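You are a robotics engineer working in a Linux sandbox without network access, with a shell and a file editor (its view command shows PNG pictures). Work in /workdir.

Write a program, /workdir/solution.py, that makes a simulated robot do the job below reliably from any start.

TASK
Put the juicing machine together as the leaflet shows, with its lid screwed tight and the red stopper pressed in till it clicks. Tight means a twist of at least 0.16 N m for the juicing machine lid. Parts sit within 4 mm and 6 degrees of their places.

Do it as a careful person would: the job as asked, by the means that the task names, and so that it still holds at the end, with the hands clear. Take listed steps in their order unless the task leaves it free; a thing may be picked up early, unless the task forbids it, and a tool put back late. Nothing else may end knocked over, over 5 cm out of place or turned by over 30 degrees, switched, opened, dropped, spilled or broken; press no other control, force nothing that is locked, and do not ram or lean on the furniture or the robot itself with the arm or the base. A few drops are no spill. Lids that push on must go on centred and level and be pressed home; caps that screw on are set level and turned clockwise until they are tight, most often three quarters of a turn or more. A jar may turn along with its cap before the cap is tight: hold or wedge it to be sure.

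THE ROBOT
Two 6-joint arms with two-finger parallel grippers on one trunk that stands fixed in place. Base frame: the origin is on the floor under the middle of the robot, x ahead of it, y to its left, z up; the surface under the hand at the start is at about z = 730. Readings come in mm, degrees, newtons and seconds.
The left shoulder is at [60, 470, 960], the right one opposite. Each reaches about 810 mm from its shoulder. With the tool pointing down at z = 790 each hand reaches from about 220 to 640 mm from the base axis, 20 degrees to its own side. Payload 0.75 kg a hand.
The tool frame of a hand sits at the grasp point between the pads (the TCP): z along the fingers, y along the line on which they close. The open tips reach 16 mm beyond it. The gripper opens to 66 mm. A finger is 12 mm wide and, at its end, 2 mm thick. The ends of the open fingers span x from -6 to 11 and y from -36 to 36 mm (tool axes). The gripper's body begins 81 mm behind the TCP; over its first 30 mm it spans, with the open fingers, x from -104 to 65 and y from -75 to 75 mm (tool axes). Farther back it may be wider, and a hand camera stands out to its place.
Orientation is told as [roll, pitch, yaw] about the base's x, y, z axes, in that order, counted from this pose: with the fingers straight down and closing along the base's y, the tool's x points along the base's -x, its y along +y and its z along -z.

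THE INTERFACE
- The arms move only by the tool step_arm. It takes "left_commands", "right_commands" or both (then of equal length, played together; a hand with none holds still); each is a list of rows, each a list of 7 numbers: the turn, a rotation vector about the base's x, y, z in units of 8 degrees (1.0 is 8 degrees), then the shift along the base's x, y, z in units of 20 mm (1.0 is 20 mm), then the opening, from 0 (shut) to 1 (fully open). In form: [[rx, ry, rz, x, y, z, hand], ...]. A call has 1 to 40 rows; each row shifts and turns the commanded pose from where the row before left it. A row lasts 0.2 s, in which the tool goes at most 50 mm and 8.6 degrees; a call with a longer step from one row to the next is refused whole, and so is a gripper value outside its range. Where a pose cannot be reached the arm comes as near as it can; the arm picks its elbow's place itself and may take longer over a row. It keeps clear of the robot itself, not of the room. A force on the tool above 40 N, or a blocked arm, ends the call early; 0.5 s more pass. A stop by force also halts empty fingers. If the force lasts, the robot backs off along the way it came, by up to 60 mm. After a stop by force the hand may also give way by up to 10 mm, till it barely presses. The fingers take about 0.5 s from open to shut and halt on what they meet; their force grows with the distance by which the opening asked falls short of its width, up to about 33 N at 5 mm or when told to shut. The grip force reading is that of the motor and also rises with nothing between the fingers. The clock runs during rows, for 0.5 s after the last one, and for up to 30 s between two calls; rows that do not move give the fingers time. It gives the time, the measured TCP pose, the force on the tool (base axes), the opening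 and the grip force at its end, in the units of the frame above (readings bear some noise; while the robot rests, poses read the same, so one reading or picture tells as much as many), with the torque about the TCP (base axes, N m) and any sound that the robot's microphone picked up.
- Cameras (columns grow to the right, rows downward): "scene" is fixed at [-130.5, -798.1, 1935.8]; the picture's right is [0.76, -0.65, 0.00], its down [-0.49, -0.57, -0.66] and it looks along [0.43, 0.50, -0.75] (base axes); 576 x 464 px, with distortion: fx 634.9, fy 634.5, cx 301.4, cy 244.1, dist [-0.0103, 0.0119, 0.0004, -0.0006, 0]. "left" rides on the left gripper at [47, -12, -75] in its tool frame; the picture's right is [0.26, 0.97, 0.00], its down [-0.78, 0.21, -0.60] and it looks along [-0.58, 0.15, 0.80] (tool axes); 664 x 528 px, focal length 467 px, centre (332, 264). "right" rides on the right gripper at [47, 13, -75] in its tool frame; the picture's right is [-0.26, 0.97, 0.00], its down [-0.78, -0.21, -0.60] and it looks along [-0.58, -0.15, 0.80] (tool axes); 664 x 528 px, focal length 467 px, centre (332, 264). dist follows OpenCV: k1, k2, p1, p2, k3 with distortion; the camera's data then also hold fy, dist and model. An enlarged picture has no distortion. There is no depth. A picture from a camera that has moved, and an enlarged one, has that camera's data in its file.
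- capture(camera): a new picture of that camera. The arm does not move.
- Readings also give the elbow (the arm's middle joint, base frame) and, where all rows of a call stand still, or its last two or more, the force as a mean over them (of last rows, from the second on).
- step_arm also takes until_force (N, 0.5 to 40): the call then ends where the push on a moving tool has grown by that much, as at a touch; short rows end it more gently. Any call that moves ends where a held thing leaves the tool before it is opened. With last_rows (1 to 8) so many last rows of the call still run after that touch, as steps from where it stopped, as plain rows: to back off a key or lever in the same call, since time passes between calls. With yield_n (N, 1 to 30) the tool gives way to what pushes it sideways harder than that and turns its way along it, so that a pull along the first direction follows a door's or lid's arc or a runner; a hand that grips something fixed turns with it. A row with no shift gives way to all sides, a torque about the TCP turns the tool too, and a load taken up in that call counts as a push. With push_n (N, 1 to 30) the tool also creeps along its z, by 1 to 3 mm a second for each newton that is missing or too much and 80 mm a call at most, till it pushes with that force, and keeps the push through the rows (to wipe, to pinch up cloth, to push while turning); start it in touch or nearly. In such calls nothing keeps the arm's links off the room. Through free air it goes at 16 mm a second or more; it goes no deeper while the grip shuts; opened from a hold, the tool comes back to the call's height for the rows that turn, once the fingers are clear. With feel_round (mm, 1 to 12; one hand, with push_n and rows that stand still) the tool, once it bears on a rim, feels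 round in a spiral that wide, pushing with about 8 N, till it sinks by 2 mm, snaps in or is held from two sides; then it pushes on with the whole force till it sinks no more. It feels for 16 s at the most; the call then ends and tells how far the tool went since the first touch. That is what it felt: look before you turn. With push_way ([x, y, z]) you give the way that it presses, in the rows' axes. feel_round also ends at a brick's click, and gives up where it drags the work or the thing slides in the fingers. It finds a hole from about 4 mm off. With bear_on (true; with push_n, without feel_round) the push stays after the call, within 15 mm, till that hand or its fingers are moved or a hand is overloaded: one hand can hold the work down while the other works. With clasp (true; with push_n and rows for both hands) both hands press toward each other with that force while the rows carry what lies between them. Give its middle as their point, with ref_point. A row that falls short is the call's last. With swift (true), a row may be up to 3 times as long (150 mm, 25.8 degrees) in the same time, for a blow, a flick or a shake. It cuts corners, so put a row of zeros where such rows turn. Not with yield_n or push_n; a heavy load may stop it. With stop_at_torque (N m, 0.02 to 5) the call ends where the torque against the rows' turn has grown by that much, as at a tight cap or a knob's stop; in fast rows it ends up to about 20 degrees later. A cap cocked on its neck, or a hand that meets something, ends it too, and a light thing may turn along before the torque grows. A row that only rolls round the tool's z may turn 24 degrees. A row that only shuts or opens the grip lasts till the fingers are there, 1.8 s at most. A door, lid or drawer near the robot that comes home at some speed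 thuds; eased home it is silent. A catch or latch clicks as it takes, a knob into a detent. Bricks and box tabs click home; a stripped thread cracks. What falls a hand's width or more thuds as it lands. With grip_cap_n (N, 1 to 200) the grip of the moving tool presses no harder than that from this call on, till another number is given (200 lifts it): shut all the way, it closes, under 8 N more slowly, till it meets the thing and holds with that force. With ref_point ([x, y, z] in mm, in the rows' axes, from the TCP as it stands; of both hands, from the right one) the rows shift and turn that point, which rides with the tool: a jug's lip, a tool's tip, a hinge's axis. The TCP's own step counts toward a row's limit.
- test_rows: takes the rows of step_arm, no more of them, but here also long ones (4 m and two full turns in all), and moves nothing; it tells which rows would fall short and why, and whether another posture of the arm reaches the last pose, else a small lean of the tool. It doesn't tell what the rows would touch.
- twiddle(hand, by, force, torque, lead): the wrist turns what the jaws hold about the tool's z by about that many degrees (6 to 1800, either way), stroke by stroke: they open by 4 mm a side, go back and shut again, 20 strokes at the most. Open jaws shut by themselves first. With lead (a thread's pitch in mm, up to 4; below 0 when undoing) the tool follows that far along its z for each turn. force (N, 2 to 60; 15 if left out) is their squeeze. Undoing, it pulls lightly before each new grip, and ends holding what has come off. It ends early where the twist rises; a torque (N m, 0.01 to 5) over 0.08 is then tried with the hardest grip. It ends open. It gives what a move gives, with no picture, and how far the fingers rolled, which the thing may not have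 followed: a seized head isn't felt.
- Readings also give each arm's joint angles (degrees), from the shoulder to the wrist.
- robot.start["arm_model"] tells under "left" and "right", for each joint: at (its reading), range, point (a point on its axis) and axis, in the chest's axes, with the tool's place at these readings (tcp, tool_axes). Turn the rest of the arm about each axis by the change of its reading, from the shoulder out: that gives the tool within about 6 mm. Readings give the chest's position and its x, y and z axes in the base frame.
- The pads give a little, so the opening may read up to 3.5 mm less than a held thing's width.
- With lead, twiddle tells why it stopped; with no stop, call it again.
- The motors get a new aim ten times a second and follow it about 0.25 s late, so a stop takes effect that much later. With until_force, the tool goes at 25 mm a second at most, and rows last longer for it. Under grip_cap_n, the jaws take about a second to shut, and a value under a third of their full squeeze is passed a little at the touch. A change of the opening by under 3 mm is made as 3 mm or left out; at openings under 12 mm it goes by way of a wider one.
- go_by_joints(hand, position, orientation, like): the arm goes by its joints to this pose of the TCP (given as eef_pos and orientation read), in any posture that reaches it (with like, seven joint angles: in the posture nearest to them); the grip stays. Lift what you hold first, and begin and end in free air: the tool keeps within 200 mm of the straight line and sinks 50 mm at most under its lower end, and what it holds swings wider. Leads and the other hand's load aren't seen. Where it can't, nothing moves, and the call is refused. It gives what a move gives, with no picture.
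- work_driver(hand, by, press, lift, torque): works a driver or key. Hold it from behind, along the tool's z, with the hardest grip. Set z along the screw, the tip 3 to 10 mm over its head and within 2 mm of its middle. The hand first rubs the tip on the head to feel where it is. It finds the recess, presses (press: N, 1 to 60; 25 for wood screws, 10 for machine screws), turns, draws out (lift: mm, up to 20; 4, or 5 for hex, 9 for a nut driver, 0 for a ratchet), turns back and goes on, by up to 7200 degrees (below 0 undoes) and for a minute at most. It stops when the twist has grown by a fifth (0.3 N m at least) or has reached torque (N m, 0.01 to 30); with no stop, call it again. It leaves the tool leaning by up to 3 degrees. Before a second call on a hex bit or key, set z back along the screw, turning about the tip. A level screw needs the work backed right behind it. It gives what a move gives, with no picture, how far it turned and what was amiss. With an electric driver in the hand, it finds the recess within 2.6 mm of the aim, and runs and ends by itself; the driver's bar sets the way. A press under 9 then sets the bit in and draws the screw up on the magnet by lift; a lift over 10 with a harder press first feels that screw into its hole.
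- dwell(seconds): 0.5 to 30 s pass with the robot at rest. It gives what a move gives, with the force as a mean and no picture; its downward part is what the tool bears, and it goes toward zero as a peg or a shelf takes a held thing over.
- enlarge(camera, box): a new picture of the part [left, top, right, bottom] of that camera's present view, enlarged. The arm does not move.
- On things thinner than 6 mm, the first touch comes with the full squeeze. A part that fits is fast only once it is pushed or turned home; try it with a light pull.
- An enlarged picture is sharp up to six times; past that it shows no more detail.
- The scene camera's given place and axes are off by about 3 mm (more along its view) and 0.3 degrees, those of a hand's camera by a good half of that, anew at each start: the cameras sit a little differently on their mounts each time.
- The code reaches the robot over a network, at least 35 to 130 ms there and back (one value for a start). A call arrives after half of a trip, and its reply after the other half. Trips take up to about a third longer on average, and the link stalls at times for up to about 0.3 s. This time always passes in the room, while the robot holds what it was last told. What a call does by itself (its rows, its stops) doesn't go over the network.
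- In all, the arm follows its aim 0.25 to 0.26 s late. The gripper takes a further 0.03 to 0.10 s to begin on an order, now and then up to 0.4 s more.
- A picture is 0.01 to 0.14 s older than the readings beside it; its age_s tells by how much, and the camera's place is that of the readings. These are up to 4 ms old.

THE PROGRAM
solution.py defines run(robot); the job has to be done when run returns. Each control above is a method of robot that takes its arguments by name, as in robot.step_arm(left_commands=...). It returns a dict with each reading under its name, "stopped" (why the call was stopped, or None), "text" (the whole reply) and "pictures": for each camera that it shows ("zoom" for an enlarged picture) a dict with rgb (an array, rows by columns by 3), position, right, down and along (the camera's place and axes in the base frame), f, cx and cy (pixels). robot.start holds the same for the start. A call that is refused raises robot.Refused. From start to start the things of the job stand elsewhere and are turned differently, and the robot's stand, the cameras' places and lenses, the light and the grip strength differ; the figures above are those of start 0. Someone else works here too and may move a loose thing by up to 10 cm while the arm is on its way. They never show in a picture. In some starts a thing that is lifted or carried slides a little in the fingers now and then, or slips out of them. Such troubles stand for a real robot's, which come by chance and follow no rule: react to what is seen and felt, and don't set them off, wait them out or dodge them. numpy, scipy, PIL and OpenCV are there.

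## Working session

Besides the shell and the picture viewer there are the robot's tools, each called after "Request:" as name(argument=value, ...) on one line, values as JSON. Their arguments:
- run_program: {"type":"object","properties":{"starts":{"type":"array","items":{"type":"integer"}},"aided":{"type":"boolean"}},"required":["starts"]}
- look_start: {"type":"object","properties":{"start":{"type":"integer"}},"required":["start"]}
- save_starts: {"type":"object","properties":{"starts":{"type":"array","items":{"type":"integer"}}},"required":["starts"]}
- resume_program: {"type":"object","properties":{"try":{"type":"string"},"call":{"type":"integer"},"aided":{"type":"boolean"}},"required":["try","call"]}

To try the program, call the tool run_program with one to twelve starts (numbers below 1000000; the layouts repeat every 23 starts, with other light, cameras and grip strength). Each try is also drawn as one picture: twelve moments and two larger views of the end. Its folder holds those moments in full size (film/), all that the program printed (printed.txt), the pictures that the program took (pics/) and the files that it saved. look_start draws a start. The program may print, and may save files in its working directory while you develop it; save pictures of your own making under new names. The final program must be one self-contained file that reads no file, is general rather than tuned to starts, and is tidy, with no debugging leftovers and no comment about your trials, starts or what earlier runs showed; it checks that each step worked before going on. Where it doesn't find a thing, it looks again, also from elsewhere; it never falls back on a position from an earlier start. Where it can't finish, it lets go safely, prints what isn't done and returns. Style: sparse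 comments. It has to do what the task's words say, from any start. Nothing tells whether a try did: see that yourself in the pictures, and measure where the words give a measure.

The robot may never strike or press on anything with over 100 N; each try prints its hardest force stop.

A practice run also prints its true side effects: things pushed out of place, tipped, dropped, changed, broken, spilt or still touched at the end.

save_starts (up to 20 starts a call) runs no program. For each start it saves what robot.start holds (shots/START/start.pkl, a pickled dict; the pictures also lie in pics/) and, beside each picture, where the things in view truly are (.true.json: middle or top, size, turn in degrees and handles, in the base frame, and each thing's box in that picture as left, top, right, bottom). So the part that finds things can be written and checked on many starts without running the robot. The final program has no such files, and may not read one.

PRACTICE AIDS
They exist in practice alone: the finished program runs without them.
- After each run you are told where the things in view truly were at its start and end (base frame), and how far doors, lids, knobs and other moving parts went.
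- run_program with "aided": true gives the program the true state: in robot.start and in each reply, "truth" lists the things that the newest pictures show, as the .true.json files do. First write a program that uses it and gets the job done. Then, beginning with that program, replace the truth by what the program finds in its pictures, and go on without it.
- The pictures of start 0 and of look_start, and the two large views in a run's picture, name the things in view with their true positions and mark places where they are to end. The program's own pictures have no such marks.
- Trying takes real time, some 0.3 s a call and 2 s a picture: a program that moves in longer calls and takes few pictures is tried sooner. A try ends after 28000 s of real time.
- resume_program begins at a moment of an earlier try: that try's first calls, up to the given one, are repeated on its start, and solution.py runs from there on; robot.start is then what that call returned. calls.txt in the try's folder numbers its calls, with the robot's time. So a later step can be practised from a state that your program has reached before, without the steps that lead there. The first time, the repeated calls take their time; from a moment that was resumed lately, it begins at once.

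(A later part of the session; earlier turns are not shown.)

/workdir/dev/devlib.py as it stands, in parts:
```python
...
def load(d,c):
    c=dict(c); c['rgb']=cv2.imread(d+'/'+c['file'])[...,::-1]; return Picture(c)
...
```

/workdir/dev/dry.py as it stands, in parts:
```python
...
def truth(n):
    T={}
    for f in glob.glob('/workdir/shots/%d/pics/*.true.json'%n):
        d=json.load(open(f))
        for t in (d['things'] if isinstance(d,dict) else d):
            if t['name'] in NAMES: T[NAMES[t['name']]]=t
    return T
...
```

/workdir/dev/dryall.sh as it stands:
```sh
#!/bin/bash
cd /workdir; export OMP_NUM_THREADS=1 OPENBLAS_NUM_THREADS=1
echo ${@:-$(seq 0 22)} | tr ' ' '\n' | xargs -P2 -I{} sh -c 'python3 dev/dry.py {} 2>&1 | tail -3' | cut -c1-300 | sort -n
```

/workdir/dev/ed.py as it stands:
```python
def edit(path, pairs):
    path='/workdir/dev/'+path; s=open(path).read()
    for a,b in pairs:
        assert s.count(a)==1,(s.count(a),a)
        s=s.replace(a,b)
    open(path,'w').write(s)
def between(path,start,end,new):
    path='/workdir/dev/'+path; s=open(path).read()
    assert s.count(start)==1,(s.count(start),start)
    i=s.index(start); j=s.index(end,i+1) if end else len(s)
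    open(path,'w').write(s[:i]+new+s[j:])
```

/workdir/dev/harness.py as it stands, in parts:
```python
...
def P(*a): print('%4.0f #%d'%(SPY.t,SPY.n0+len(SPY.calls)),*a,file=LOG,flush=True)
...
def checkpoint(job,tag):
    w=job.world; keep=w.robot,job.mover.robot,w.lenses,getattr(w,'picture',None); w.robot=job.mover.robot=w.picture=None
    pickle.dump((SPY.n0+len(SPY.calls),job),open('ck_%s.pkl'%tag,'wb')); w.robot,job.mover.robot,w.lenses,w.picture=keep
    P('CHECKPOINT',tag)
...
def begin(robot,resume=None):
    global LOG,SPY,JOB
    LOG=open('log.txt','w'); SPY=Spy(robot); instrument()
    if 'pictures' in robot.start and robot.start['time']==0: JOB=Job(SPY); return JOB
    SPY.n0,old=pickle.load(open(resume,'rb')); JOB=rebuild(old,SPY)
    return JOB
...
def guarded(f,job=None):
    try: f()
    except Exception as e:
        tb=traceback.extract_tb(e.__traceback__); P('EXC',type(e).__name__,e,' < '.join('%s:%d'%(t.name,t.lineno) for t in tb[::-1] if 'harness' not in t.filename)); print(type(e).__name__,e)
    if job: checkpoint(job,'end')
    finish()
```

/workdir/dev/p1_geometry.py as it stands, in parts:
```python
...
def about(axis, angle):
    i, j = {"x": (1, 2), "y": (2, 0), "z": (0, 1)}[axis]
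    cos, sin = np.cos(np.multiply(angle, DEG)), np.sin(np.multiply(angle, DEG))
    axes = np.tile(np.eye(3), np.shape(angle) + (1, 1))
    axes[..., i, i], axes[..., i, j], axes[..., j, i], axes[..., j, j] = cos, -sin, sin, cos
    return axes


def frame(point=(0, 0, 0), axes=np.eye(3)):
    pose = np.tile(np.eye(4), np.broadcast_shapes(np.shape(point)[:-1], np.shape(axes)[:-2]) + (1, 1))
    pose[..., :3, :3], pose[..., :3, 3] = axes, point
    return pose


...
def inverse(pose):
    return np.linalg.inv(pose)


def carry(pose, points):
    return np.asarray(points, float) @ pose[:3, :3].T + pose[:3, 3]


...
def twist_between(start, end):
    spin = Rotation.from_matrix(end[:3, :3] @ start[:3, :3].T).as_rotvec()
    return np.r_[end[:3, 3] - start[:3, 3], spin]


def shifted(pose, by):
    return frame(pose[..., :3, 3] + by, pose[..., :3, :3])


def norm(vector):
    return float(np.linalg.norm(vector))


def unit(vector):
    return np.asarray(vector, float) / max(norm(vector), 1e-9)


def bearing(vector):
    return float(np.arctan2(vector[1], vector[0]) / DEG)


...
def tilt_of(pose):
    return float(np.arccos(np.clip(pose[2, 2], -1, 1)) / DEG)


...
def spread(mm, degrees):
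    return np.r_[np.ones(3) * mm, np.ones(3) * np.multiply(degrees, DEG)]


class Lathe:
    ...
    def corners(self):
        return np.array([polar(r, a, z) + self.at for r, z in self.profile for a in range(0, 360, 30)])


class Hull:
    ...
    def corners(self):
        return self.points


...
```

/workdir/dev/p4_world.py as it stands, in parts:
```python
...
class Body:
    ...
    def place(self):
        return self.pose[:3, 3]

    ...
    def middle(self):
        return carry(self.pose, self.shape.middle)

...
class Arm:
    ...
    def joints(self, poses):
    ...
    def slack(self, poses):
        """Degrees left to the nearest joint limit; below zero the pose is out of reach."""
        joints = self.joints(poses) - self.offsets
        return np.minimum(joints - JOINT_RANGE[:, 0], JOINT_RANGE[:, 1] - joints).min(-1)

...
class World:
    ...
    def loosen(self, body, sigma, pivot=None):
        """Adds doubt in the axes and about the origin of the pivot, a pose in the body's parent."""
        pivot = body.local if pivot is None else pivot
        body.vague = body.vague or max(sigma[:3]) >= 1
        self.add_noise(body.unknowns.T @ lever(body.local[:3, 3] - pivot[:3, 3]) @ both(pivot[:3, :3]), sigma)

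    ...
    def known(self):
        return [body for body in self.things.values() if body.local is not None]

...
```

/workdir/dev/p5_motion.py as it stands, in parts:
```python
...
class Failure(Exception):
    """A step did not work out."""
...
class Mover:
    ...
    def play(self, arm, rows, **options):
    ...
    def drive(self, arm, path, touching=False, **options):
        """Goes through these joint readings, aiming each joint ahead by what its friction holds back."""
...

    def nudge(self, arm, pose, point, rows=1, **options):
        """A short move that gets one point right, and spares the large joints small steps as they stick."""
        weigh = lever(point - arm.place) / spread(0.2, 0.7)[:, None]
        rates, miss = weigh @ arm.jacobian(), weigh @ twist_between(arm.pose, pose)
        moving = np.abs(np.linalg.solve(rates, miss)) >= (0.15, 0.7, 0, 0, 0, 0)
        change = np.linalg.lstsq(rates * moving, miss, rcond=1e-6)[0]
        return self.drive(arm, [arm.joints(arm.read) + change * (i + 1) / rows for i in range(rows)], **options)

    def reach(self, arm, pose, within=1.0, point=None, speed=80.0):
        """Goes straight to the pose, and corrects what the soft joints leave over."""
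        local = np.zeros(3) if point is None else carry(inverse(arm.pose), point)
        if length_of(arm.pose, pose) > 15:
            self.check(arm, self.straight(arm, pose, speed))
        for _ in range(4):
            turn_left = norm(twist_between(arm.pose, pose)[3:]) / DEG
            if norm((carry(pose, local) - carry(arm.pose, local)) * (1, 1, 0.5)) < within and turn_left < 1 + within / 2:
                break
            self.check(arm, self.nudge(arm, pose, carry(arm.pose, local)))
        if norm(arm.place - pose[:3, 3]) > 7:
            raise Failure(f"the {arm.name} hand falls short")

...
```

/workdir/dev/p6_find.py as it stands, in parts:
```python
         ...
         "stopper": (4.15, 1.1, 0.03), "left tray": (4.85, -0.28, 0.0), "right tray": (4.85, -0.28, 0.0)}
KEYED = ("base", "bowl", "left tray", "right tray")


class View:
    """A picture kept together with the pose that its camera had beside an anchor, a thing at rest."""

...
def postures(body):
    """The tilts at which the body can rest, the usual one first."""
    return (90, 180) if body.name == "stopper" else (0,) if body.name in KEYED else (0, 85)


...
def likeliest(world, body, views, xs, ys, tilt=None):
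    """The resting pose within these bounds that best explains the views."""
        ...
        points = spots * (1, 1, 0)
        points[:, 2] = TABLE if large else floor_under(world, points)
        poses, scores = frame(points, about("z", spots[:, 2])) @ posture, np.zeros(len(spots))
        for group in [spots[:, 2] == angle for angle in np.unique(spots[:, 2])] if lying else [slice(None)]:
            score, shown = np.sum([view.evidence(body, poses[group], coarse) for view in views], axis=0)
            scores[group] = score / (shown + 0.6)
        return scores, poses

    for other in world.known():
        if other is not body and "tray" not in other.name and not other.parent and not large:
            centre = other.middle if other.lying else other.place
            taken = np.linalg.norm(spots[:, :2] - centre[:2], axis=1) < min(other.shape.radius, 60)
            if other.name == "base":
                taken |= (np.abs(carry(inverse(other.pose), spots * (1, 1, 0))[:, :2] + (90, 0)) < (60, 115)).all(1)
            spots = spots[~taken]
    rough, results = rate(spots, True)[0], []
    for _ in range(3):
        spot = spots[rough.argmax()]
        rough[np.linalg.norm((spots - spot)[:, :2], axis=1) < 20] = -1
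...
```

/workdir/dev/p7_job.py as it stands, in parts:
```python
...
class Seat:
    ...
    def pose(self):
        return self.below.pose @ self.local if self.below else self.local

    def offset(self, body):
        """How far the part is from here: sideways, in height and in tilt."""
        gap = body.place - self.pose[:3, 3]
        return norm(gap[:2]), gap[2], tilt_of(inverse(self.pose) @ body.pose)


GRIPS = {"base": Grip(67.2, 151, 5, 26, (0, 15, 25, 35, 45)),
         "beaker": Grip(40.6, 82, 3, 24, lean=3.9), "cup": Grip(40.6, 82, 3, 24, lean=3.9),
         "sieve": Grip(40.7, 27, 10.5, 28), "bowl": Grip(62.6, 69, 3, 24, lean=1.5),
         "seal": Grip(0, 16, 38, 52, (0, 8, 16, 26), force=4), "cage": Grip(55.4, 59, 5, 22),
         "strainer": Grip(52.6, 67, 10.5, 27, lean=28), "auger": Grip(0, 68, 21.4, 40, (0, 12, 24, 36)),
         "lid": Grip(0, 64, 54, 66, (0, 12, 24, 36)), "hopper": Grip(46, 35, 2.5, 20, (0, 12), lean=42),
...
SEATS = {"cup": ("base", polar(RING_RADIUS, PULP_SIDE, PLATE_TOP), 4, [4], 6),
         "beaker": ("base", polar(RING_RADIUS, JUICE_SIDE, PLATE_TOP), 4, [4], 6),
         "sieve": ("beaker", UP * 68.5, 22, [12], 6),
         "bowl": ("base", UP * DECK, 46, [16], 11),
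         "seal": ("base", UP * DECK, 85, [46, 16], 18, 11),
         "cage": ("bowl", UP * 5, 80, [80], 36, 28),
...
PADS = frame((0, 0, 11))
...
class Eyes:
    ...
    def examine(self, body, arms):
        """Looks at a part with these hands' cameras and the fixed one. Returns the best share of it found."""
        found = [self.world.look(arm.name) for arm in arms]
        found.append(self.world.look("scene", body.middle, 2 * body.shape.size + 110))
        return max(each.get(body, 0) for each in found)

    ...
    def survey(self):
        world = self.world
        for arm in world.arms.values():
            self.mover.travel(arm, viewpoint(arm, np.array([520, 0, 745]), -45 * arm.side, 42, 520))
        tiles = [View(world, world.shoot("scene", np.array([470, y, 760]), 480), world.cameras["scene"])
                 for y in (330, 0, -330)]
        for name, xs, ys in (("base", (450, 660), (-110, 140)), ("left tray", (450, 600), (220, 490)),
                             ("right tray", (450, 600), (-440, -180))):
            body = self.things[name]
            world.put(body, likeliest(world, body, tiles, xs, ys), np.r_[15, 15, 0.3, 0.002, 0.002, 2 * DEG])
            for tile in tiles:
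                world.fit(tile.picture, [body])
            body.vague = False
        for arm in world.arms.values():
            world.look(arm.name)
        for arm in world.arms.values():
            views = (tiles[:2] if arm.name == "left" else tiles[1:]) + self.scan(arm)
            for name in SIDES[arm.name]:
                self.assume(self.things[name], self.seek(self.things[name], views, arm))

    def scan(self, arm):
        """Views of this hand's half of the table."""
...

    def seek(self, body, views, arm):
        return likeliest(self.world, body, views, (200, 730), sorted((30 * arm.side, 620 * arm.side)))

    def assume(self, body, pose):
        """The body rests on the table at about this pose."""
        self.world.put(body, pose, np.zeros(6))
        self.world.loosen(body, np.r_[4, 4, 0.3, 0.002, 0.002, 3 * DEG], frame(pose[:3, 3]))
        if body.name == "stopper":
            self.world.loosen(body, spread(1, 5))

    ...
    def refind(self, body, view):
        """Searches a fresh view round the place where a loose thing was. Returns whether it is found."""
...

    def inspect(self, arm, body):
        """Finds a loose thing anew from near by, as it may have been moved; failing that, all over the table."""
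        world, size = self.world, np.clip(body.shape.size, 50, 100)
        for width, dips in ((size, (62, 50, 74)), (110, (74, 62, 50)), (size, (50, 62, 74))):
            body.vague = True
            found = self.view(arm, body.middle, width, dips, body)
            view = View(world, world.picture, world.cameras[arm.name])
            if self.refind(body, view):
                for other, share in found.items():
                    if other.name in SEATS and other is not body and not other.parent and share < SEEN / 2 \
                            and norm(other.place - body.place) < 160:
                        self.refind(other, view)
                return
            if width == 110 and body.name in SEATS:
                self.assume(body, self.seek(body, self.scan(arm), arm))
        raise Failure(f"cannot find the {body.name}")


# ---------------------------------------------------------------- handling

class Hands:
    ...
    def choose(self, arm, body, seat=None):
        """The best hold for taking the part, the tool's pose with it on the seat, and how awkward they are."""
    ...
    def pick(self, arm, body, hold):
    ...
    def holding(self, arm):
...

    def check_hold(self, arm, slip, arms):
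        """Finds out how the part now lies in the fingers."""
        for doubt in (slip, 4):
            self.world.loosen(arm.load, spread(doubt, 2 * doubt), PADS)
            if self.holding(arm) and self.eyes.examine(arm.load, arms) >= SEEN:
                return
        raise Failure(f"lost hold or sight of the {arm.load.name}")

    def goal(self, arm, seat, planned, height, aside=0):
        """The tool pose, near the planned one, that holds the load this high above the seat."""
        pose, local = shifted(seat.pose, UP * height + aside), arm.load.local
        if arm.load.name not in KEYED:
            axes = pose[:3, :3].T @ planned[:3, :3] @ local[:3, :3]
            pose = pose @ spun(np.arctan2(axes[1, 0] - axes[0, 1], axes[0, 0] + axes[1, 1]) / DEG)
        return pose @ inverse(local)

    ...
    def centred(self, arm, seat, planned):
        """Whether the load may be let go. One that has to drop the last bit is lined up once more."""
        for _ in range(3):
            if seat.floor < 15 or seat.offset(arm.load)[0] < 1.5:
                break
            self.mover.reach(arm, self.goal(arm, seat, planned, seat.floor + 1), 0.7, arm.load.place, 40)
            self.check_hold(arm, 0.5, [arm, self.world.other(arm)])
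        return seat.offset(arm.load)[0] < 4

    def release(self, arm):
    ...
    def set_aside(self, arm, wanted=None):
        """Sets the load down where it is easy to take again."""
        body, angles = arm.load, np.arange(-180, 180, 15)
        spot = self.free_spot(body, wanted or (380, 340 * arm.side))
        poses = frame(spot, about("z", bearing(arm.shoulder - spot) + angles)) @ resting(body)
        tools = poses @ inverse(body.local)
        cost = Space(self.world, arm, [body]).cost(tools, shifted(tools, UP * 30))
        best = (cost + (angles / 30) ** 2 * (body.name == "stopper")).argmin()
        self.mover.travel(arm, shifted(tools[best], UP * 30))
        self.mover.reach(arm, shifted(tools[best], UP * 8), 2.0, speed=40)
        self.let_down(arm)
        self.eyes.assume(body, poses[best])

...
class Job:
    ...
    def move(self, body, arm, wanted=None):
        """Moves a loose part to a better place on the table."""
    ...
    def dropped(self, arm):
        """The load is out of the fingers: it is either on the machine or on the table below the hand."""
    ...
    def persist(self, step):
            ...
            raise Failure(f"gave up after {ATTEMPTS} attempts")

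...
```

```bash
cd /workdir; cat > dev/C.py <<'EOF'
"""C.py run from to : the moves of a run"""
import pickle,sys,numpy as np
np.set_printoptions(precision=1,suppress=True,linewidth=190)
c=pickle.load(open('/workdir/runs/%s/calls.pkl'%sys.argv[1],'rb'))
for i in range(int(sys.argv[2])-1,min(int(sys.argv[3]),len(c))):
    k,a,r=c[i]
    if k!='step_arm': continue
    h='left' if 'left_commands' in a else 'right'; rows=np.array(a[h+'_commands'])
    j=np.array(r[h+'_joint angles'])[[0,1,3,4,5,6]]
    print(i+1,h[0],'n%d'%len(rows),'cmd',rows[:,3:6].sum(0)*20,rows[:,:3].sum(0)*8,'at',np.array(r[h+'_eef_pos']),np.array(r[h+'_orientation']),'g',r[h+'_finger_gap'],j,'F',np.array(r[h+'_force']),(r['stopped'] or '')[:40])
EOF
python3 dev/C.py 046_start104 659 668; echo; python3 dev/C.py 046_start107 361 370; echo; python3 dev/C.py 046_start38 92 100;  python3 dev/C.py 046_start38 109 117
```

```text
659 l n9 cmd [ 31.  -44.7   2.3] [ 0.7 -0.5 -0.4] at [373.8  36.3 993.6] [ -0.1  -0.4 -54.3] g 66.1 [54.  39.5 42.8  0.1 97.3 -0.3] F [-4.1  7.2 -1.4] 
660 l n2 cmd [-3.7  3.3 13.4] [-1.3 -0.6 -0. ] at [372.3  36.4 995.6] [ -0.1  -0.5 -54.3] g 66.1 [54.2 39.1 43.2  0.1 97.2 -0.1] F [ 5.8 -7.5  1. ] 
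661 l n2 cmd [-0.9  3.7 -1.4] [ 0.6  1.  -0. ] at [371.1  38.6 994.4] [ -0.5  -0.1 -54.3] g 66.1 [54.  38.7 44.1  0.5 97.2 -0.3] F [ 5.4 -6.9  2.2] 
662 l n20 cmd [0. 0. 0.] [  0.    5.2 150.1] at [369.2  40.6 999. ] [ 1.2  0.2 95.2] g 66.1 [ 53.8  38.6  43.4   1.2  98.4 149.1] F [ 3.6 -6.   2. ] 
663 l n2 cmd [ 0.1 -0.3 -1.2] [-0.1 -0.  -0.7] at [ 368.9   41.  1000.1] [ 1.3  0.1 95.2] g 66.1 [ 53.8  38.6  43.2   1.2  98.7 149.1] F [-4.2  5.1 -2.8] 
664 l n2 cmd [ 2.5 -1.8 -9.2] [-0.3 -0.6 -0.1] at [371.7  38.5 990.7] [ 1.   0.6 94.7] g 66.1 [ 53.7  38.6  45.    1.2  96.3 148.5] F [ 4.  -5.1  2.1] 
665 l n2 cmd [ 0.3 -0.2  6.5] [ 0.1 -0.6  0.7] at [372.3  40.2 990.4] [ 0.8  0.2 95.5] g 66.1 [ 53.7  38.6  45.1   0.8  96.5 149.2] F [-1.7  1.4 -1.7] 
666 l n2 cmd [ 0.4 -2.9  6.9] [-0.6 -0.8 -0.5] at [ 373.6   37.5 1003.7] [-0.2  1.3 95.1] g 66.1 [ 53.8  38.6  42.6   0.6  97.6 149. ] F [-3.2  4.9 -3.1] 
667 l n20 cmd [0. 0. 0.] [   5.1   -7.4 -148.9] at [373.1  35.5 996.6] [  0.2  -1.5 -53.8] g 66.1 [54.3 38.3 44.4 -0.3 95.8  0.4] F [ 4.6 -8.3  1.5] 
668 l n10 cmd [-46.5  59.3  -0.7] [-1.2 -1.3  0.6] at [ 327.4   95.2 1002.1] [  0.5  -3.6 -53.8] g 66.1 [54.7 17.9 77.  -0.6 81.6  1. ] F [ 3.3 -5.2  1.4] 

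361 r n2 cmd [0. 0. 0.] [0. 0. 0.] at [ 606.7 -341.1  853.6] [  0.2  -1.6 103.4] g 22.0 [ 12.7  49.8  50.8   1.6  79.6 -91.1] F [2.5 1.4 1.8] 
362 r n3 cmd [ -3.7   4.9 -34.4] [ 0.2  1.  -0.1] at [ 605.2 -339.5  823. ] [  1.1  -1.9 103.4] g 22.0 [ 12.8  52.2  52.    1.9  76.9 -91.1] F [1.6 0.1 1.3] 
365 r n3 cmd [  1.7   0.8 -18.8] [-0.4 -0.7  0.1] at [ 605.9 -337.5  804. ] [  0.3  -1.6 103.3] g 22.0 [ 13.   53.3  53.8   1.7  73.3 -90.8] F [ 1.8 -0.9  2.2] 
366 r n2 cmd [ 1.6 -0.9  1.6] [-0.3 -0.3 -0. ] at [ 605.5 -338.2  802.3] [  0.5  -1.1 103.2] g 22.0 [ 13.2  53.4  53.8   1.1  73.3 -90.4] F [-3.3 -1.1  0.9] 
367 r n2 cmd [ 1.  -0.1  3.4] [0.8 0.2 0.1] at [ 605.1 -336.5  803.1] [  0.7  -1.7 103.2] g 22.0 [ 13.2  53.5  53.6   1.7  73.6 -90.6] F [ 0.5 -0.1  0.8] 
368 r n2 cmd [ 1.5 -3.4  1.1] [-0.4 -0.2  0.2] at [ 606.  -340.4  803.2] [  0.6  -1.7 103.2] g 22.0 [ 12.8  53.5  53.6   1.7  73.6 -91. ] F [-3.4 -1.1 -0.5] 
369 r n2 cmd [1.4 4.  4.1] [-0.  -0.3  0.1] at [ 609.4 -338.1  810.7] [  0.3  -1.4 103.3] g 22.0 [ 13.   53.6  51.8   1.4  75.  -90.7] F [-2.5 -1.5  0.2] 
370 r n2 cmd [0. 0. 0.] [0. 0. 0.] at [ 609.5 -337.6  810.6] [  0.3  -1.6 103.4] g 65.7 [ 13.   53.6  51.8   1.6  74.9 -90.9] F [ 3.1  1.9 -0.3] 

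92 r n2 cmd [-1.1 -1.3 -5.3] [0.2 0.1 0.4] at [233.6  24.1 844.5] [  2.5   1.  -79.7] g 2.6 [ 71.3  39.5  71.9  -1.8  66.4 151.7] F [-0.2  1.3  0.3] 
93 r n2 cmd [ 0.9 -1.7 -1.3] [-0.4 -0.3  0.4] at [233.2  22.9 841.8] [  2.5   0.9 -79.2] g 2.6 [ 71.3  39.5  72.4  -1.8  66.1 151.2] F [0.3 2.1 0.4] 
94 r n2 cmd [0.8 1.7 4.3] [ 0.  -0.  -0.5] at [234.4  21.6 841.8] [  2.7   0.5 -79.5] g 2.6 [ 71.3  39.6  72.3  -2.3  66.4 151.6] F [ 0.6 -3.1 -1. ] 
95 r n2 cmd [-2.   1.5  1.4] [0.3 0.6 0.1] at [231.9  22.6 843. ] [  1.9   0.8 -79.4] g 2.6 [ 71.3  39.6  72.1  -1.4  66.7 151.2] F [-2.  -5.  -1.7] 
96 r n2 cmd [ 1.2 -2.2 -6.5] [-0.1 -1.1 -0.1] at [235.8  23.2 842.2] [  3.1   0.9 -79.9] g 2.6 [ 71.3  39.6  72.2  -2.5  65.9 152.1] F [-0.5  1.2  0.1] 
97 r n2 cmd [-1.1 -0.2 -3.3] [0.3 0.2 0.1] at [235.2  22.4 837.7] [  3.2   1.1 -79.9] g 2.6 [ 71.3  39.6  73.1  -2.5  64.7 152.1] F [-0.2  1.6  1.8] 
98 r n2 cmd [-0.1 -0.4 -2.9] [ 0.3 -0.1  0. ] at [235.3  22.9 836. ] [  3.3   1.4 -79.8] g 2.6 [ 71.3  39.6  73.5  -2.4  64.  152.1] F [-0.2  1.3  6.2] 
99 r n2 cmd [ 0.8  2.7 -0.3] [-0.4  0.1 -0.1] at [235.2  22.9 835.9] [  3.3   1.4 -79.8] g 2.6 [ 71.3  39.6  73.5  -2.4  64.  152.1] F [-2.8 -4.5  5. ] 
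100 r n3 cmd [ 3.9  0.7 12. ] [ 1.4 -0.8 -0.4] at [235.9  23.  836.3] [  3.5   1.4 -79.8] g 2.6 [ 71.3  39.6  73.5  -2.6  64.  152.1] F [0.4 3.7 0.6] 
109 r n2 cmd [-0.1 -2.2 -6.9] [-0.2 -1.   0. ] at [234.5  24.8 845.2] [  2.4   1.4 -79.2] g 2.6 [ 71.1  39.5  71.8  -1.5  66.3 150.9] F [ 1.4  3.1 -1.8] 
110 r n2 cmd [-2.5 -3.5 -2.4] [-1.   0.1 -0.3] at [231.8  22.3 841.8] [  2.5   0.6 -79.5] g 2.6 [ 71.5  39.5  72.4  -2.1  66.3 151.7] F [ 1.2  2.  -0.8] 
111 r n2 cmd [1.2 3.6 4. ] [ 0.6 -0.2  0.1] at [231.6  21.8 842.3] [  2.5   0.4 -79.5] g 2.6 [ 71.5  39.5  72.4  -2.1  66.5 151.7] F [-0.9 -2.8 -0.7] 
112 r n2 cmd [1.8 2.  0.8] [ 0.8  0.3 -0.1] at [230.5  23.6 843.6] [  2.1   1.  -79.4] g 2.6 [ 71.5  39.5  72.1  -1.5  66.5 151.4] F [-0.8 -1.8 -1.4] 
113 r n2 cmd [ 1.5 -4.6 -6.4] [-0.6 -0.7 -0.1] at [234.4  23.4 841.8] [  3.2   0.9 -79.2] g 2.6 [ 71.4  39.5  72.5  -2.5  65.6 151.6] F [ 0.2  3.8 -0.5] 
114 r n2 cmd [-1.3  0.1 -2.7] [ 0.4  0.3 -0.1] at [232.7  22.7 838.3] [  2.9   1.2 -79.6] g 2.6 [ 71.4  39.5  73.2  -2.1  64.8 151.8] F [ 1.   3.4 -0.7] 
115 r n2 cmd [ 0.3  1.  -8.3] [-1.3  0.4  0.1] at [232.3  23.6 837.9] [  2.5   1.1 -79.6] g 2.6 [ 71.4  39.9  72.6  -1.8  65.4 151.7] F [-3.6 -6.1  4.3] 
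116 r n2 cmd [ 1.2  1.1 -2.8] [ 0.3 -0.4  0.2] at [233.5  24.8 837.2] [  2.9   1.1 -79.5] g 2.6 [ 71.5  40.   72.4  -2.2  65.1 151.8] F [-3.  -5.2  7.2] 
117 r n3 cmd [ 0.1  1.7 12.1] [ 1.  -0.4 -0.1] at [233.9  25.  837.3] [  3.    1.1 -79.5] g 2.6 [ 71.4  40.1  72.4  -2.3  65.1 151.8] F [ 1.   1.5 -0.5] 
```

```bash
cd /workdir; python3 - <<'EOF'
import re,glob,collections
D=collections.defaultdict(list); N=collections.defaultdict(list)
for d in sorted(glob.glob('/workdir/runs/04[46]_start*')):
    t=open(d+'/log.txt').read()
    for m in re.finditer(r'held (\w+) [^\n]*? off (\S+) z (\S+) tilt (\S+)[^\n]*\n[^\n]*RELEASE',t):
        D[m[1]].append((float(m[2]),float(m[3]),float(m[4])))
    for m in re.finditer(r'LOWER(.*?)(RELEASE|SAY)',t,re.S):
        h=re.findall(r'held (\w+)',m[1])
        if h: N[h[0]].append(len(h))
for k,v in D.items():
    print(k.ljust(8),'off',' '.join('%.1f'%x for x in sorted(a[0] for a in v)[-7:]),'| z',' '.join('%.0f'%x for x in sorted(a[1] for a in v)[::3]),max(a[1] for a in v),'| looks',sorted(N[k])[-8:])
EOF
```

```text
cup      off 1.9 2.3 2.9 3.1 3.5 3.6 3.9 | z -1 0 0 1 1 2 3 3.3 | looks [3, 3, 3, 3, 3, 5, 5, 5]
beaker   off 1.6 1.7 1.7 1.9 2.2 2.2 2.6 | z -0 0 1 1 1 2 2 3.9 | looks [3, 3, 3, 3, 3, 3, 3, 3]
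sieve    off 1.8 1.8 1.8 1.9 2.0 2.1 2.4 | z -0 0 0 0 0 1 1 1.0 | looks [3, 3, 3, 3, 3, 3, 3, 3]
bowl     off 0.7 0.8 0.9 1.0 1.1 1.3 1.8 | z 1 1 1 2 2 7 11 10.9 | looks [3, 3, 3, 3, 5, 5, 7, 9]
seal     off 1.1 1.2 1.2 1.3 1.7 1.7 2.2 | z 8 11 12 13 14 14 15 17.2 | looks [5, 5, 5, 7, 7, 7, 7, 9]
cage     off 1.3 1.3 1.3 1.4 1.4 1.4 1.6 | z 25 27 28 29 29 29 30 35.7 | looks [5, 5, 6, 6, 6, 6, 7, 8]
strainer off 1.2 1.2 1.2 1.3 1.3 1.5 2.0 | z 15 26 26 26 27 28 30 31.8 | looks [4, 4, 4, 4, 4, 4, 5, 6]
auger    off 0.5 0.5 0.5 0.5 0.5 0.8 1.0 | z -1 0 1 2 9 17 19 18.7 | looks [3, 3, 3, 3, 3, 3, 3, 5]
lid      off 0.4 0.4 0.4 0.6 0.7 0.9 1.0 | z -0 0 0 0 0 1 2 2.1 | looks [3, 3, 3, 3, 3, 5, 5, 5]
hopper   off 1.1 1.1 1.1 1.1 1.1 1.2 1.2 | z -0 -0 -0 0 0 0 2 7.3 | looks [3, 3, 3, 3, 5, 5, 5, 5]
pusher   off 1.2 1.3 1.4 1.4 1.5 1.6 2.0 | z 0 0 0 0 1 1 24 23.9 | looks [3, 5, 5, 5, 5, 5, 7, 13]
stopper  off 1.1 1.2 1.3 1.3 1.4 1.4 1.5 | z -1 1 1 1 1 1 2 1.7 | looks [3, 3, 3, 3, 3, 5, 5, 5]
```

```bash
cd /workdir; cp -r dev /tmp/dev_046; python3 - <<'EOF'
import sys; sys.path.insert(0,'/workdir/dev')
from ed import *
edit('p5_motion.py',[
('''    def nudge(self, arm, pose, point, rows=1, **options):''','''    def nudge(self, arm, pose, point, **options):'''),
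('''        return self.drive(arm, [arm.joints(arm.read) + change * (i + 1) / rows for i in range(rows)], **options)
''','''        change /= max(np.abs(change).max() / 8, 1)
        steps = np.linspace(0, change, int(np.abs(change).max() / 2.5) + 2)[1:]
        return self.drive(arm, arm.joints(arm.read) + steps, **options)
'''),
('''        local = np.zeros(3) if point is None else carry(inverse(arm.pose), point)
''','''        if arm.slack(pose) < -3:
            raise Failure(f"the {arm.name} hand cannot reach so far")
        local = np.zeros(3) if point is None else carry(inverse(arm.pose), point)
'''),
('''        for _ in range(4):
            turn_left = norm(twist_between(arm.pose, pose)[3:]) / DEG
            if norm((carry(pose, local) - carry(arm.pose, local)) * (1, 1, 0.5)) < within and turn_left < 1 + within / 2:
                break
''','''        for limit in within + np.array([0, 0, 0, 0, 0.8, 1.6, 2.4]):
            miss = norm((carry(pose, local) - carry(arm.pose, local)) * (1, 1, 0.5))
            if miss < limit and norm(twist_between(arm.pose, pose)[3:]) / DEG < 1 + limit / 2:
                return
'''),
])
edit('p7_job.py',[
('''        return seat.offset(arm.load)[0] < 4
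''','''        return seat.offset(arm.load)[0] < 3
'''),
])
EOF
sed -n 195,222p dev/p5_motion.py; cat dev/e1.py
```

```text
    def nudge(self, arm, pose, point, **options):
        """A short move that gets one point right, and spares the large joints small steps as they stick."""
        weigh = lever(point - arm.place) / spread(0.2, 0.7)[:, None]
        rates, miss = weigh @ arm.jacobian(), weigh @ twist_between(arm.pose, pose)
        moving = np.abs(np.linalg.solve(rates, miss)) >= (0.15, 0.7, 0, 0, 0, 0)
        change = np.linalg.lstsq(rates * moving, miss, rcond=1e-6)[0]
        change /= max(np.abs(change).max() / 8, 1)
        steps = np.linspace(0, change, int(np.abs(change).max() / 2.5) + 2)[1:]
        return self.drive(arm, arm.joints(arm.read) + steps, **options)

    def reach(self, arm, pose, within=1.0, point=None, speed=80.0):
        """Goes straight to the pose, and corrects what the soft joints leave over."""
        if arm.slack(pose) < -3:
            raise Failure(f"the {arm.name} hand cannot reach so far")
        local = np.zeros(3) if point is None else carry(inverse(arm.pose), point)
        if length_of(arm.pose, pose) > 15:
            self.check(arm, self.straight(arm, pose, speed))
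        for limit in within + np.array([0, 0, 0, 0, 0.8, 1.6, 2.4]):
            miss = norm((carry(pose, local) - carry(arm.pose, local)) * (1, 1, 0.5))
            if miss < limit and norm(twist_between(arm.pose, pose)[3:]) / DEG < 1 + limit / 2:
                return
            self.check(arm, self.nudge(arm, pose, carry(arm.pose, local)))
        if norm(arm.place - pose[:3, 3]) > 7:
            raise Failure(f"the {arm.name} hand falls short")

    def travel(self, arm, pose):
        """Goes to the pose round whatever is in the way, the slower the narrower the way is."""
        space = Space(self.world, arm)
import sys; sys.path.insert(0,'/workdir/dev')
from harness import *
import harness
def run(robot):
    job=begin(robot); harness.SAVE=False
    def go():
        job.eyes.survey(); w=job.world; arm=w.arms['right']; b=w.things['strainer']; h=job.hands; other=w.other(arm)
        combos=[(16,67.5,200),(10,67.5,200),(22,67.5,200),(16,63,200),(16,71,200),(22,62,200),(28,66,200),(16,67.5,15),(10,71,200)]
        rng=np.random.default_rng(int(robot.start['left_eef_pos'][0]*10))
        for n in range(2):
          for i in rng.permutation(len(combos)):
            lean,height,force=combos[i]
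            radius=52.8+(height-67.5)*np.tan(lean*DEG)
            GRIPS['strainer']=Grip(radius,height,11,27,(24,),lean=lean,force=force)
            def trial():
                job.eyes.inspect(arm,b); hold,_,c=h.choose(arm,b)
                job.eyes.watch(other,b,shifted(b.pose,UP*30),[b.pose@hold,shifted(b.pose@hold,UP*100)]) if 0 else None
                h.pick(arm,b,hold); gap=arm.gap
                rel=lambda:(twist_between(frame(),hold@b.local)/np.r_[1,1,1,DEG,DEG,DEG])
                a=bearing(hold[:3,3]); R=both(about('z',-a)); r1=R@rel()
                job.mover.straight(arm,shifted(arm.pose,UP*90),100); job.mover.straight(arm,shifted(arm.pose,(-60,0,-60)),100); w.note(harness.SPY.dwell(seconds=5))
                h.check_hold(arm,2,[arm]); r2=R@rel()
                P('RESULT',combos[i],'gap',gap,arm.gap,r1[3:5].round(1),r2[3:5].round(1),r2[:3].round(1))
                h.set_aside(arm,(430,-330))
            try: job.recover(); trial()
            except Failure as e: P('RESULT',combos[i],'FAIL',e)
    guarded(go,job)
```

```bash
cd /workdir; python3 - <<'EOF'
import sys; sys.path.insert(0,'/workdir/dev')
from devlib import *
for n,s in SHAPES.items():
    if n in('base','tray'): continue
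    t=np.arange(0,181.); h=-((s.corners-s.middle)@about('y',t)[:,2].T).min(0)
    m=[(int(t[i]),round(h[i],1)) for i in range(1,180) if h[i]<=h[i-1] and h[i]<h[i+1]]
    print(n,'up %.1f'%h[0],m)
EOF
```

```text
beaker up 47.5 [(86, np.float64(39.7))]
cup up 47.5 [(86, np.float64(39.7))]
sieve up 15.5 []
bowl up 42.5 [(89, np.float64(82.1))]
seal up 9.5 [(88, np.float64(18.7))]
cage up 31.0 [(88, np.float64(56.9))]
strainer up 37.0 [(73, np.float64(47.8))]
auger up 40.0 [(87, np.float64(33.5)), (129, np.float64(32.5)), (169, np.float64(39.3))]
lid up 40.5 [(124, np.float64(45.0))]
hopper up 22.0 [(61, np.float64(38.0))]
pusher up 45.0 [(2, np.float64(45.0)), (83, np.float64(26.5)), (179, np.float64(45.0))]
stopper up 15.7 [(74, np.float64(10.9)), (90, np.float64(10.8))]
```

```bash
cd /workdir; python3 - <<'EOF'
import sys; sys.path.insert(0,'/workdir/dev')
from ed import *
edit('p6_find.py',[
('''KEYED = ("base", "bowl", "left tray", "right tray")
''','''KEYED = ("base", "bowl", "left tray", "right tray")
# The tilts at which a part can rest, the usual one first.
POSTURES = {"beaker": (0, 86), "cup": (0, 86), "seal": (0, 88), "cage": (0, 88), "strainer": (0, 73), "auger": (0, 84),
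            "lid": (0, 124), "hopper": (0, 61), "pusher": (0, 83), "stopper": (90, 180)}
'''),
('''    """The tilts at which the body can rest, the usual one first."""
    return (90, 180) if body.name == "stopper" else (0,) if body.name in KEYED else (0, 85)
''','''    return POSTURES.get(body.name, (0,))
'''),
('''    for other in world.known():
        if other is not body and "tray" not in other.name and not other.parent and not large:
''','''    if not large:
        behind = carry(inverse(world.things["left tray"].pose), spots * (1, 1, 0)) - LEAFLET.corners.min(0)
        spots = spots[(behind[:, 0] < -10) | (behind[:, 1] < 0)]
    for other in world.known():
        if other is not body and "tray" not in other.name and not other.parent and not large:
'''),
])
edit('p7_job.py',[
('''                self.assume(self.things[name], self.seek(self.things[name], views, arm))
''','''                self.seek(self.things[name], views, (30 * arm.side, 620 * arm.side))
'''),
('''    def seek(self, body, views, arm):
        return likeliest(self.world, body, views, (200, 730), sorted((30 * arm.side, 620 * arm.side)))
''','''    def seek(self, body, views, ys, tilt=None):
        self.assume(body, likeliest(self.world, body, views, (200, 750), sorted(ys), tilt))
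'''),
])
between('p7_job.py','    def inspect(self, arm, body):','# ---------------------------------------------------------------- handling','''    def spot(self, arm, body, size, dips):
        """Looks for a loose thing from near by, and for neighbours that have shifted too. Returns whether it is found."""
        body.vague = True
        found = self.view(arm, body.middle, size, dips, body)
        view = View(self.world, self.world.picture, self.world.cameras[arm.name])
        if not self.refind(body, view):
            return False
        for other, share in found.items():
            if other.name in SEATS and other is not body and not other.parent and share < SEEN / 2 \\
                    and norm(other.place - body.place) < 160:
                self.refind(other, view)
        return True

    def inspect(self, arm, body):
        """Finds a loose thing anew, as it may have been moved or toppled; failing that, it is sought all over."""
        size, before = np.clip(body.shape.size, 50, 100), body.pose
        if self.spot(arm, body, size, (62, 50, 74)):
            return
        body.fallen = body.name in SEATS
        if self.spot(arm, body, 110, (74, 62, 50)):
            return
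        for seeker in (arm, self.world.other(arm)) if body.fallen else ():
            views = self.scan(seeker)
            for tilt in postures(body):
                self.seek(body, views, (-60 * seeker.side, 680 * seeker.side), tilt)
                if self.spot(seeker, body, size, (50, 62, 74)):
                    return
        self.assume(body, before)
        raise Failure(f"cannot find the {body.name}")


''')
between('p7_job.py','    def check_hold(self, arm, slip, arms):','    def goal(','''    def find_load(self, arm, slip, arms):
        """Finds out how the part now lies in the fingers. Returns whether it is there."""
        for doubt in (slip, 4):
            self.world.loosen(arm.load, spread(doubt, 2 * doubt), PADS)
            if self.holding(arm) and self.eyes.examine(arm.load, arms) >= SEEN:
                return True
        return False

    def check_hold(self, arm, slip, arms):
        if not self.find_load(arm, slip, arms):
            raise Failure(f"lost hold or sight of the {arm.load.name}")

''')
edit('p7_job.py',[
('''        self.mover.reach(arm, shifted(tools[best], UP * 8), 2.0, speed=40)
''','''        self.find_load(arm, 1.5, [arm])
        self.mover.reach(arm, shifted(poses[best] @ inverse(body.local), UP * 8), 2.0, speed=40)
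'''),
])
EOF
cat > dev/e2.py <<'EOF'
"""practice only: lets parts fall on the way, then sets them right again"""
import sys; sys.path.insert(0,'/workdir/dev')
from harness import *
import harness
def run(robot):
    job=begin(robot); harness.SAVE=True
    def go():
        job.eyes.survey(); w=job.world; h=job.hands; m=job.mover
        rng=np.random.default_rng(int(robot.start['left_eef_pos'][0]*10))
        target=frame((372,40,TABLE))
        for name in ('cup','beaker','sieve','cage','strainer','seal','stopper','auger','lid','hopper','pusher','bowl'):
            b=w.things[name]; arm=job.owner[name]
            def drop():
                job.eyes.inspect(arm,b); hold,_,c=h.choose(arm,b)
                if not np.isfinite(c): raise Failure('no hold')
                h.pick(arm,b,hold)
                way=unit((target[:3,3]-b.place)*(1,1,0))*rng.uniform(20,70)+UP*rng.uniform(30,80)
                n=int(norm(way)/22)+1
                rows=[[0,0,0,*(way/n/20).tolist(),0.0] for _ in range(n)]+[[0,0,0,*(way/n/20).tolist(),GRIPS[name].gap/66]]*2
                if arm.slack(shifted(arm.pose,way*(n+2)/n))<2: rows=[[0,0,0,0,0,r[5]*.6,r[6]] for r in rows]
                m.play(arm,rows); arm.opening=GRIPS[name].gap/66; arm.lag=arm.lag*0
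                P('DROP',name,'from %.0f'%(b.place[2]-TRAY),b.place.round()); job.dropped(arm); checkpoint(job,'drop_'+name)
            def right():
                job.eyes.inspect(arm,b); P('RESULT',name,'found',b.middle.round(),'tilt %.0f'%tilt_of(b.pose),'dir %.0f'%bearing(b.pose[:3,2]),harness.SPY.truth[name]['centre'],harness.SPY.truth[name]['tilt'])
                if name!='stopper' and tilt_of(b.pose)>15: job.move(b,arm); raise Failure('moved; look again')
            try:
                job.persist(drop); devlib.ATTEMPTS=3; job.persist(right)
            except Failure as e: P('RESULT',name,'FAIL',harness.SPY.truth[name]['centre'],harness.SPY.truth[name]['tilt'])
    guarded(go,job)
EOF
cp dev/e2.py solution.py; bash dev/dryall.sh 0 9 | cut -c1-200
```

```text
0 base [372.  38.] t 613 cpu 31 move seal 484,-332>285,0; move seal 285,0>255,345; pull l a166 s25 dir 165
9 base [366.  40.] t 647 cpu 34 move seal 271,-305>270,0; move seal 270,0>255,330; pull l a166 s25 dir 147
```

Request:
run_program(starts=[3,8,10,13], aided=true)

```text
start 3: the program ran to its end; ended at 414 s after 283 calls; force stops 0; side effects: none; picture: runs/047_start3/film.png
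truly, at the start (base frame, mm): juicing machine base middle [529.0, -62.0, 823.0], turned -88.0 degrees; pulp cup middle [470.0, -465.0, 782.0], turned -90.0 degrees; juice beaker middle [470.0, -265.0, 782.0], turned -90.0 degrees; froth sieve middle [385.0, -365.0, 750.0], turned -90.0 degrees; juicing bowl middle [562.0, 375.0, 777.0], turned -86.0 degrees; shaft seal middle [252.0, -454.0, 740.0], turned -86.0 degrees; wiper cage middle [595.0, -290.0, 766.0], turned -90.0 degrees; strainer basket middle [618.0, -467.0, 772.0], turned 33.0 degrees; juicing auger middle [477.0, 213.0, 775.0], turned -86.0 degrees; feed hopper middle [602.0, 222.0, 757.0], turned -86.0 degrees; food pusher middle [373.0, 225.0, 780.0], turned -86.0 degrees; juicing machine lid middle [396.0, 370.0, 775.0], turned -86.0 degrees; spout stopper middle [269.0, -251.0, 741.0], turned -76.0 degrees; juicing machine fittings tray middle [495.0, -365.0, 734.0], turned -90.0 degrees; juicing machine parts tray middle [493.0, 304.0, 734.0], turned -86.0 degrees
truly, at the end (base frame, mm): juicing machine base middle [529.0, -62.0, 823.0], turned -88.0 degrees; pulp cup middle [456.0, -423.0, 782.0], turned -97.0 degrees; juice beaker middle [461.0, -231.0, 785.0], turned -87.0 degrees; froth sieve middle [381.0, -322.0, 750.0], turned -99.0 degrees; juicing bowl middle [539.0, 324.0, 785.0], turned -87.0 degrees; shaft seal middle [270.0, -391.0, 740.0], turned -86.0 degrees; wiper cage middle [575.0, -259.0, 768.0], turned -89.0 degrees; strainer basket middle [595.0, -415.0, 772.0], turned 42.0 degrees; juicing auger middle [464.0, 184.0, 775.0], turned -86.0 degrees; feed hopper middle [569.0, 195.0, 757.0], turned -89.0 degrees; food pusher middle [436.0, 110.0, 759.0], turned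 -144.0 degrees; juicing machine lid middle [396.0, 348.0, 775.0], turned -86.0 degrees; spout stopper middle [314.0, -162.0, 741.0], turned 24.0 degrees; juicing machine fittings tray middle [495.0, -365.0, 734.0], turned -90.0 degrees; juicing machine parts tray middle [493.0, 304.0, 734.0], turned -86.0 degrees

start 8: the program ran to its end; ended at 481 s after 320 calls; force stops 0; side effects: none; picture: runs/047_start8/film.png
truly, at the start (base frame, mm): juicing machine base middle [486.0, -56.0, 823.0], turned -87.0 degrees; pulp cup middle [492.0, -472.0, 782.0], turned -87.0 degrees; juice beaker middle [480.0, -272.0, 782.0], turned -87.0 degrees; froth sieve middle [401.0, -377.0, 750.0], turned -87.0 degrees; juicing bowl middle [569.0, 331.0, 777.0], turned -90.0 degrees; shaft seal middle [379.0, -268.0, 744.0], turned -87.0 degrees; wiper cage middle [606.0, -290.0, 766.0], turned -87.0 degrees; strainer basket middle [615.0, -439.0, 772.0], turned -87.0 degrees; juicing auger middle [473.0, 175.0, 775.0], turned -90.0 degrees; feed hopper middle [598.0, 175.0, 757.0], turned -90.0 degrees; food pusher middle [349.0, 202.0, 780.0], turned -119.0 degrees; juicing machine lid middle [403.0, 338.0, 775.0], turned -90.0 degrees; spout stopper middle [267.0, -266.0, 741.0], turned 88.0 degrees; juicing machine parts tray middle [495.0, 265.0, 734.0], turned -90.0 degrees; juicing machine fittings tray middle [511.0, -371.0, 734.0], turned -87.0 degrees
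truly, at the end (base frame, mm): juicing machine base middle [486.0, -56.0, 823.0], turned -87.0 degrees; pulp cup middle [490.0, -449.0, 782.0], turned -93.0 degrees; juice beaker middle [468.0, -236.0, 785.0], turned -86.0 degrees; froth sieve middle [416.0, -358.0, 750.0], turned -162.0 degrees; juicing bowl middle [561.0, 309.0, 777.0], turned -85.0 degrees; shaft seal middle [412.0, -193.0, 749.0], turned -25.0 degrees; wiper cage middle [570.0, -239.0, 769.0], turned -76.0 degrees; strainer basket middle [596.0, -396.0, 772.0], turned -89.0 degrees; juicing auger middle [434.0, 124.0, 777.0], turned -95.0 degrees; feed hopper middle [552.0, 162.0, 757.0], turned -90.0 degrees; food pusher middle [217.0, 68.0, 757.0], turned 175.0 degrees; juicing machine lid middle [399.0, 296.0, 775.0], turned -90.0 degrees; spout stopper middle [290.0, -241.0, 741.0], turned -3.0 degrees; juicing machine parts tray middle [495.0, 265.0, 734.0], turned -90.0 degrees; juicing machine fittings tray middle [511.0, -371.0, 734.0], turned -87.0 degrees

start 10: the program ran to its end; ended at 349 s after 284 calls; force stops 0; side effects: slow seal is still touched; picture: runs/047_start10/film.png
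truly, at the start (base frame, mm): juicing machine base middle [474.0, -50.0, 823.0], turned -83.0 degrees; pulp cup middle [489.0, -471.0, 782.0], turned -92.0 degrees; juice beaker middle [494.0, -271.0, 782.0], turned -92.0 degrees; froth sieve middle [407.0, -369.0, 750.0], turned -92.0 degrees; juicing bowl middle [569.0, 330.0, 777.0], turned -90.0 degrees; shaft seal middle [286.0, -245.0, 740.0], turned 23.0 degrees; wiper cage middle [619.0, -299.0, 766.0], turned -92.0 degrees; strainer basket middle [615.0, -449.0, 772.0], turned -92.0 degrees; juicing auger middle [476.0, 195.0, 775.0], turned -166.0 degrees; feed hopper middle [598.0, 175.0, 757.0], turned -90.0 degrees; food pusher middle [351.0, 179.0, 780.0], turned -78.0 degrees; juicing machine lid middle [403.0, 338.0, 775.0], turned -90.0 degrees; spout stopper middle [276.0, -322.0, 741.0], turned 6.0 degrees; juicing machine fittings tray middle [517.0, -372.0, 734.0], turned -92.0 degrees; juicing machine parts tray middle [495.0, 265.0, 734.0], turned -90.0 degrees
truly, at the end (base frame, mm): juicing machine base middle [474.0, -50.0, 823.0], turned -83.0 degrees; pulp cup middle [485.0, -449.0, 782.0], turned -95.0 degrees; juice beaker middle [484.0, -221.0, 786.0], turned -102.0 degrees; froth sieve middle [402.0, -270.0, 750.0], turned -94.0 degrees; juicing bowl middle [569.0, 330.0, 777.0], turned -90.0 degrees; shaft seal middle [495.0, -345.0, 812.0], turned 153.0 degrees; wiper cage middle [599.0, -269.0, 768.0], turned -93.0 degrees; strainer basket middle [607.0, -429.0, 772.0], turned -90.0 degrees; juicing auger middle [476.0, 195.0, 775.0], turned -166.0 degrees; feed hopper middle [598.0, 175.0, 757.0], turned -90.0 degrees; food pusher middle [351.0, 179.0, 780.0], turned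 -78.0 degrees; juicing machine lid middle [403.0, 338.0, 775.0], turned -90.0 degrees; spout stopper middle [276.0, -322.0, 741.0], turned 6.0 degrees; juicing machine fittings tray middle [517.0, -372.0, 734.0], turned -92.0 degrees; juicing machine parts tray middle [495.0, 265.0, 734.0], turned -90.0 degrees; juicing machine leaflet middle [791.0, 248.0, 863.0], turned -90.0 degrees

start 13: the program ran to its end; ended at 414 s after 288 calls; force stops 2, the hardest at 48 N; side effects: slow beaker is still touched; picture: runs/047_start13/film.png
truly, at the start (base frame, mm): juicing machine base middle [509.0, -58.0, 823.0], turned -87.0 degrees; pulp cup middle [480.0, -497.0, 782.0], turned -88.0 degrees; juice beaker middle [475.0, -297.0, 782.0], turned -88.0 degrees; froth sieve middle [393.0, -400.0, 750.0], turned -88.0 degrees; juicing bowl middle [570.0, 327.0, 777.0], turned -95.0 degrees; shaft seal middle [253.0, -307.0, 740.0], turned 3.0 degrees; wiper cage middle [601.0, -319.0, 766.0], turned -88.0 degrees; strainer basket middle [605.0, -469.0, 772.0], turned -88.0 degrees; juicing auger middle [461.0, 181.0, 775.0], turned -95.0 degrees; feed hopper middle [585.0, 170.0, 757.0], turned -95.0 degrees; food pusher middle [360.0, 210.0, 780.0], turned -95.0 degrees; juicing machine lid middle [405.0, 349.0, 775.0], turned -95.0 degrees; spout stopper middle [495.0, -382.0, 746.0], turned 48.0 degrees; juicing machine fittings tray middle [503.0, -397.0, 734.0], turned -88.0 degrees; juicing machine parts tray middle [490.0, 269.0, 734.0], turned -95.0 degrees
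truly, at the end (base frame, mm): juicing machine base middle [509.0, -58.0, 823.0], turned -87.0 degrees; pulp cup middle [471.0, -457.0, 782.0], turned -86.0 degrees; juice beaker middle [430.0, -299.0, 782.0], turned -84.0 degrees; froth sieve middle [391.0, -378.0, 750.0], turned -92.0 degrees; juicing bowl middle [542.0, 289.0, 777.0], turned -93.0 degrees; shaft seal middle [270.0, -262.0, 740.0], turned 5.0 degrees; wiper cage middle [572.0, -274.0, 768.0], turned -85.0 degrees; juicing auger middle [451.0, 160.0, 775.0], turned -96.0 degrees; feed hopper middle [534.0, 120.0, 760.0], turned -110.0 degrees; food pusher middle [364.0, 189.0, 780.0], turned -94.0 degrees; juicing machine lid middle [403.0, 310.0, 775.0], turned -94.0 degrees; spout stopper middle [493.0, -380.0, 746.0], turned 138.0 degrees; juicing machine fittings tray middle [503.0, -397.0, 734.0], turned -88.0 degrees; juicing machine parts tray middle [490.0, 269.0, 734.0], turned -95.0 degrees
```

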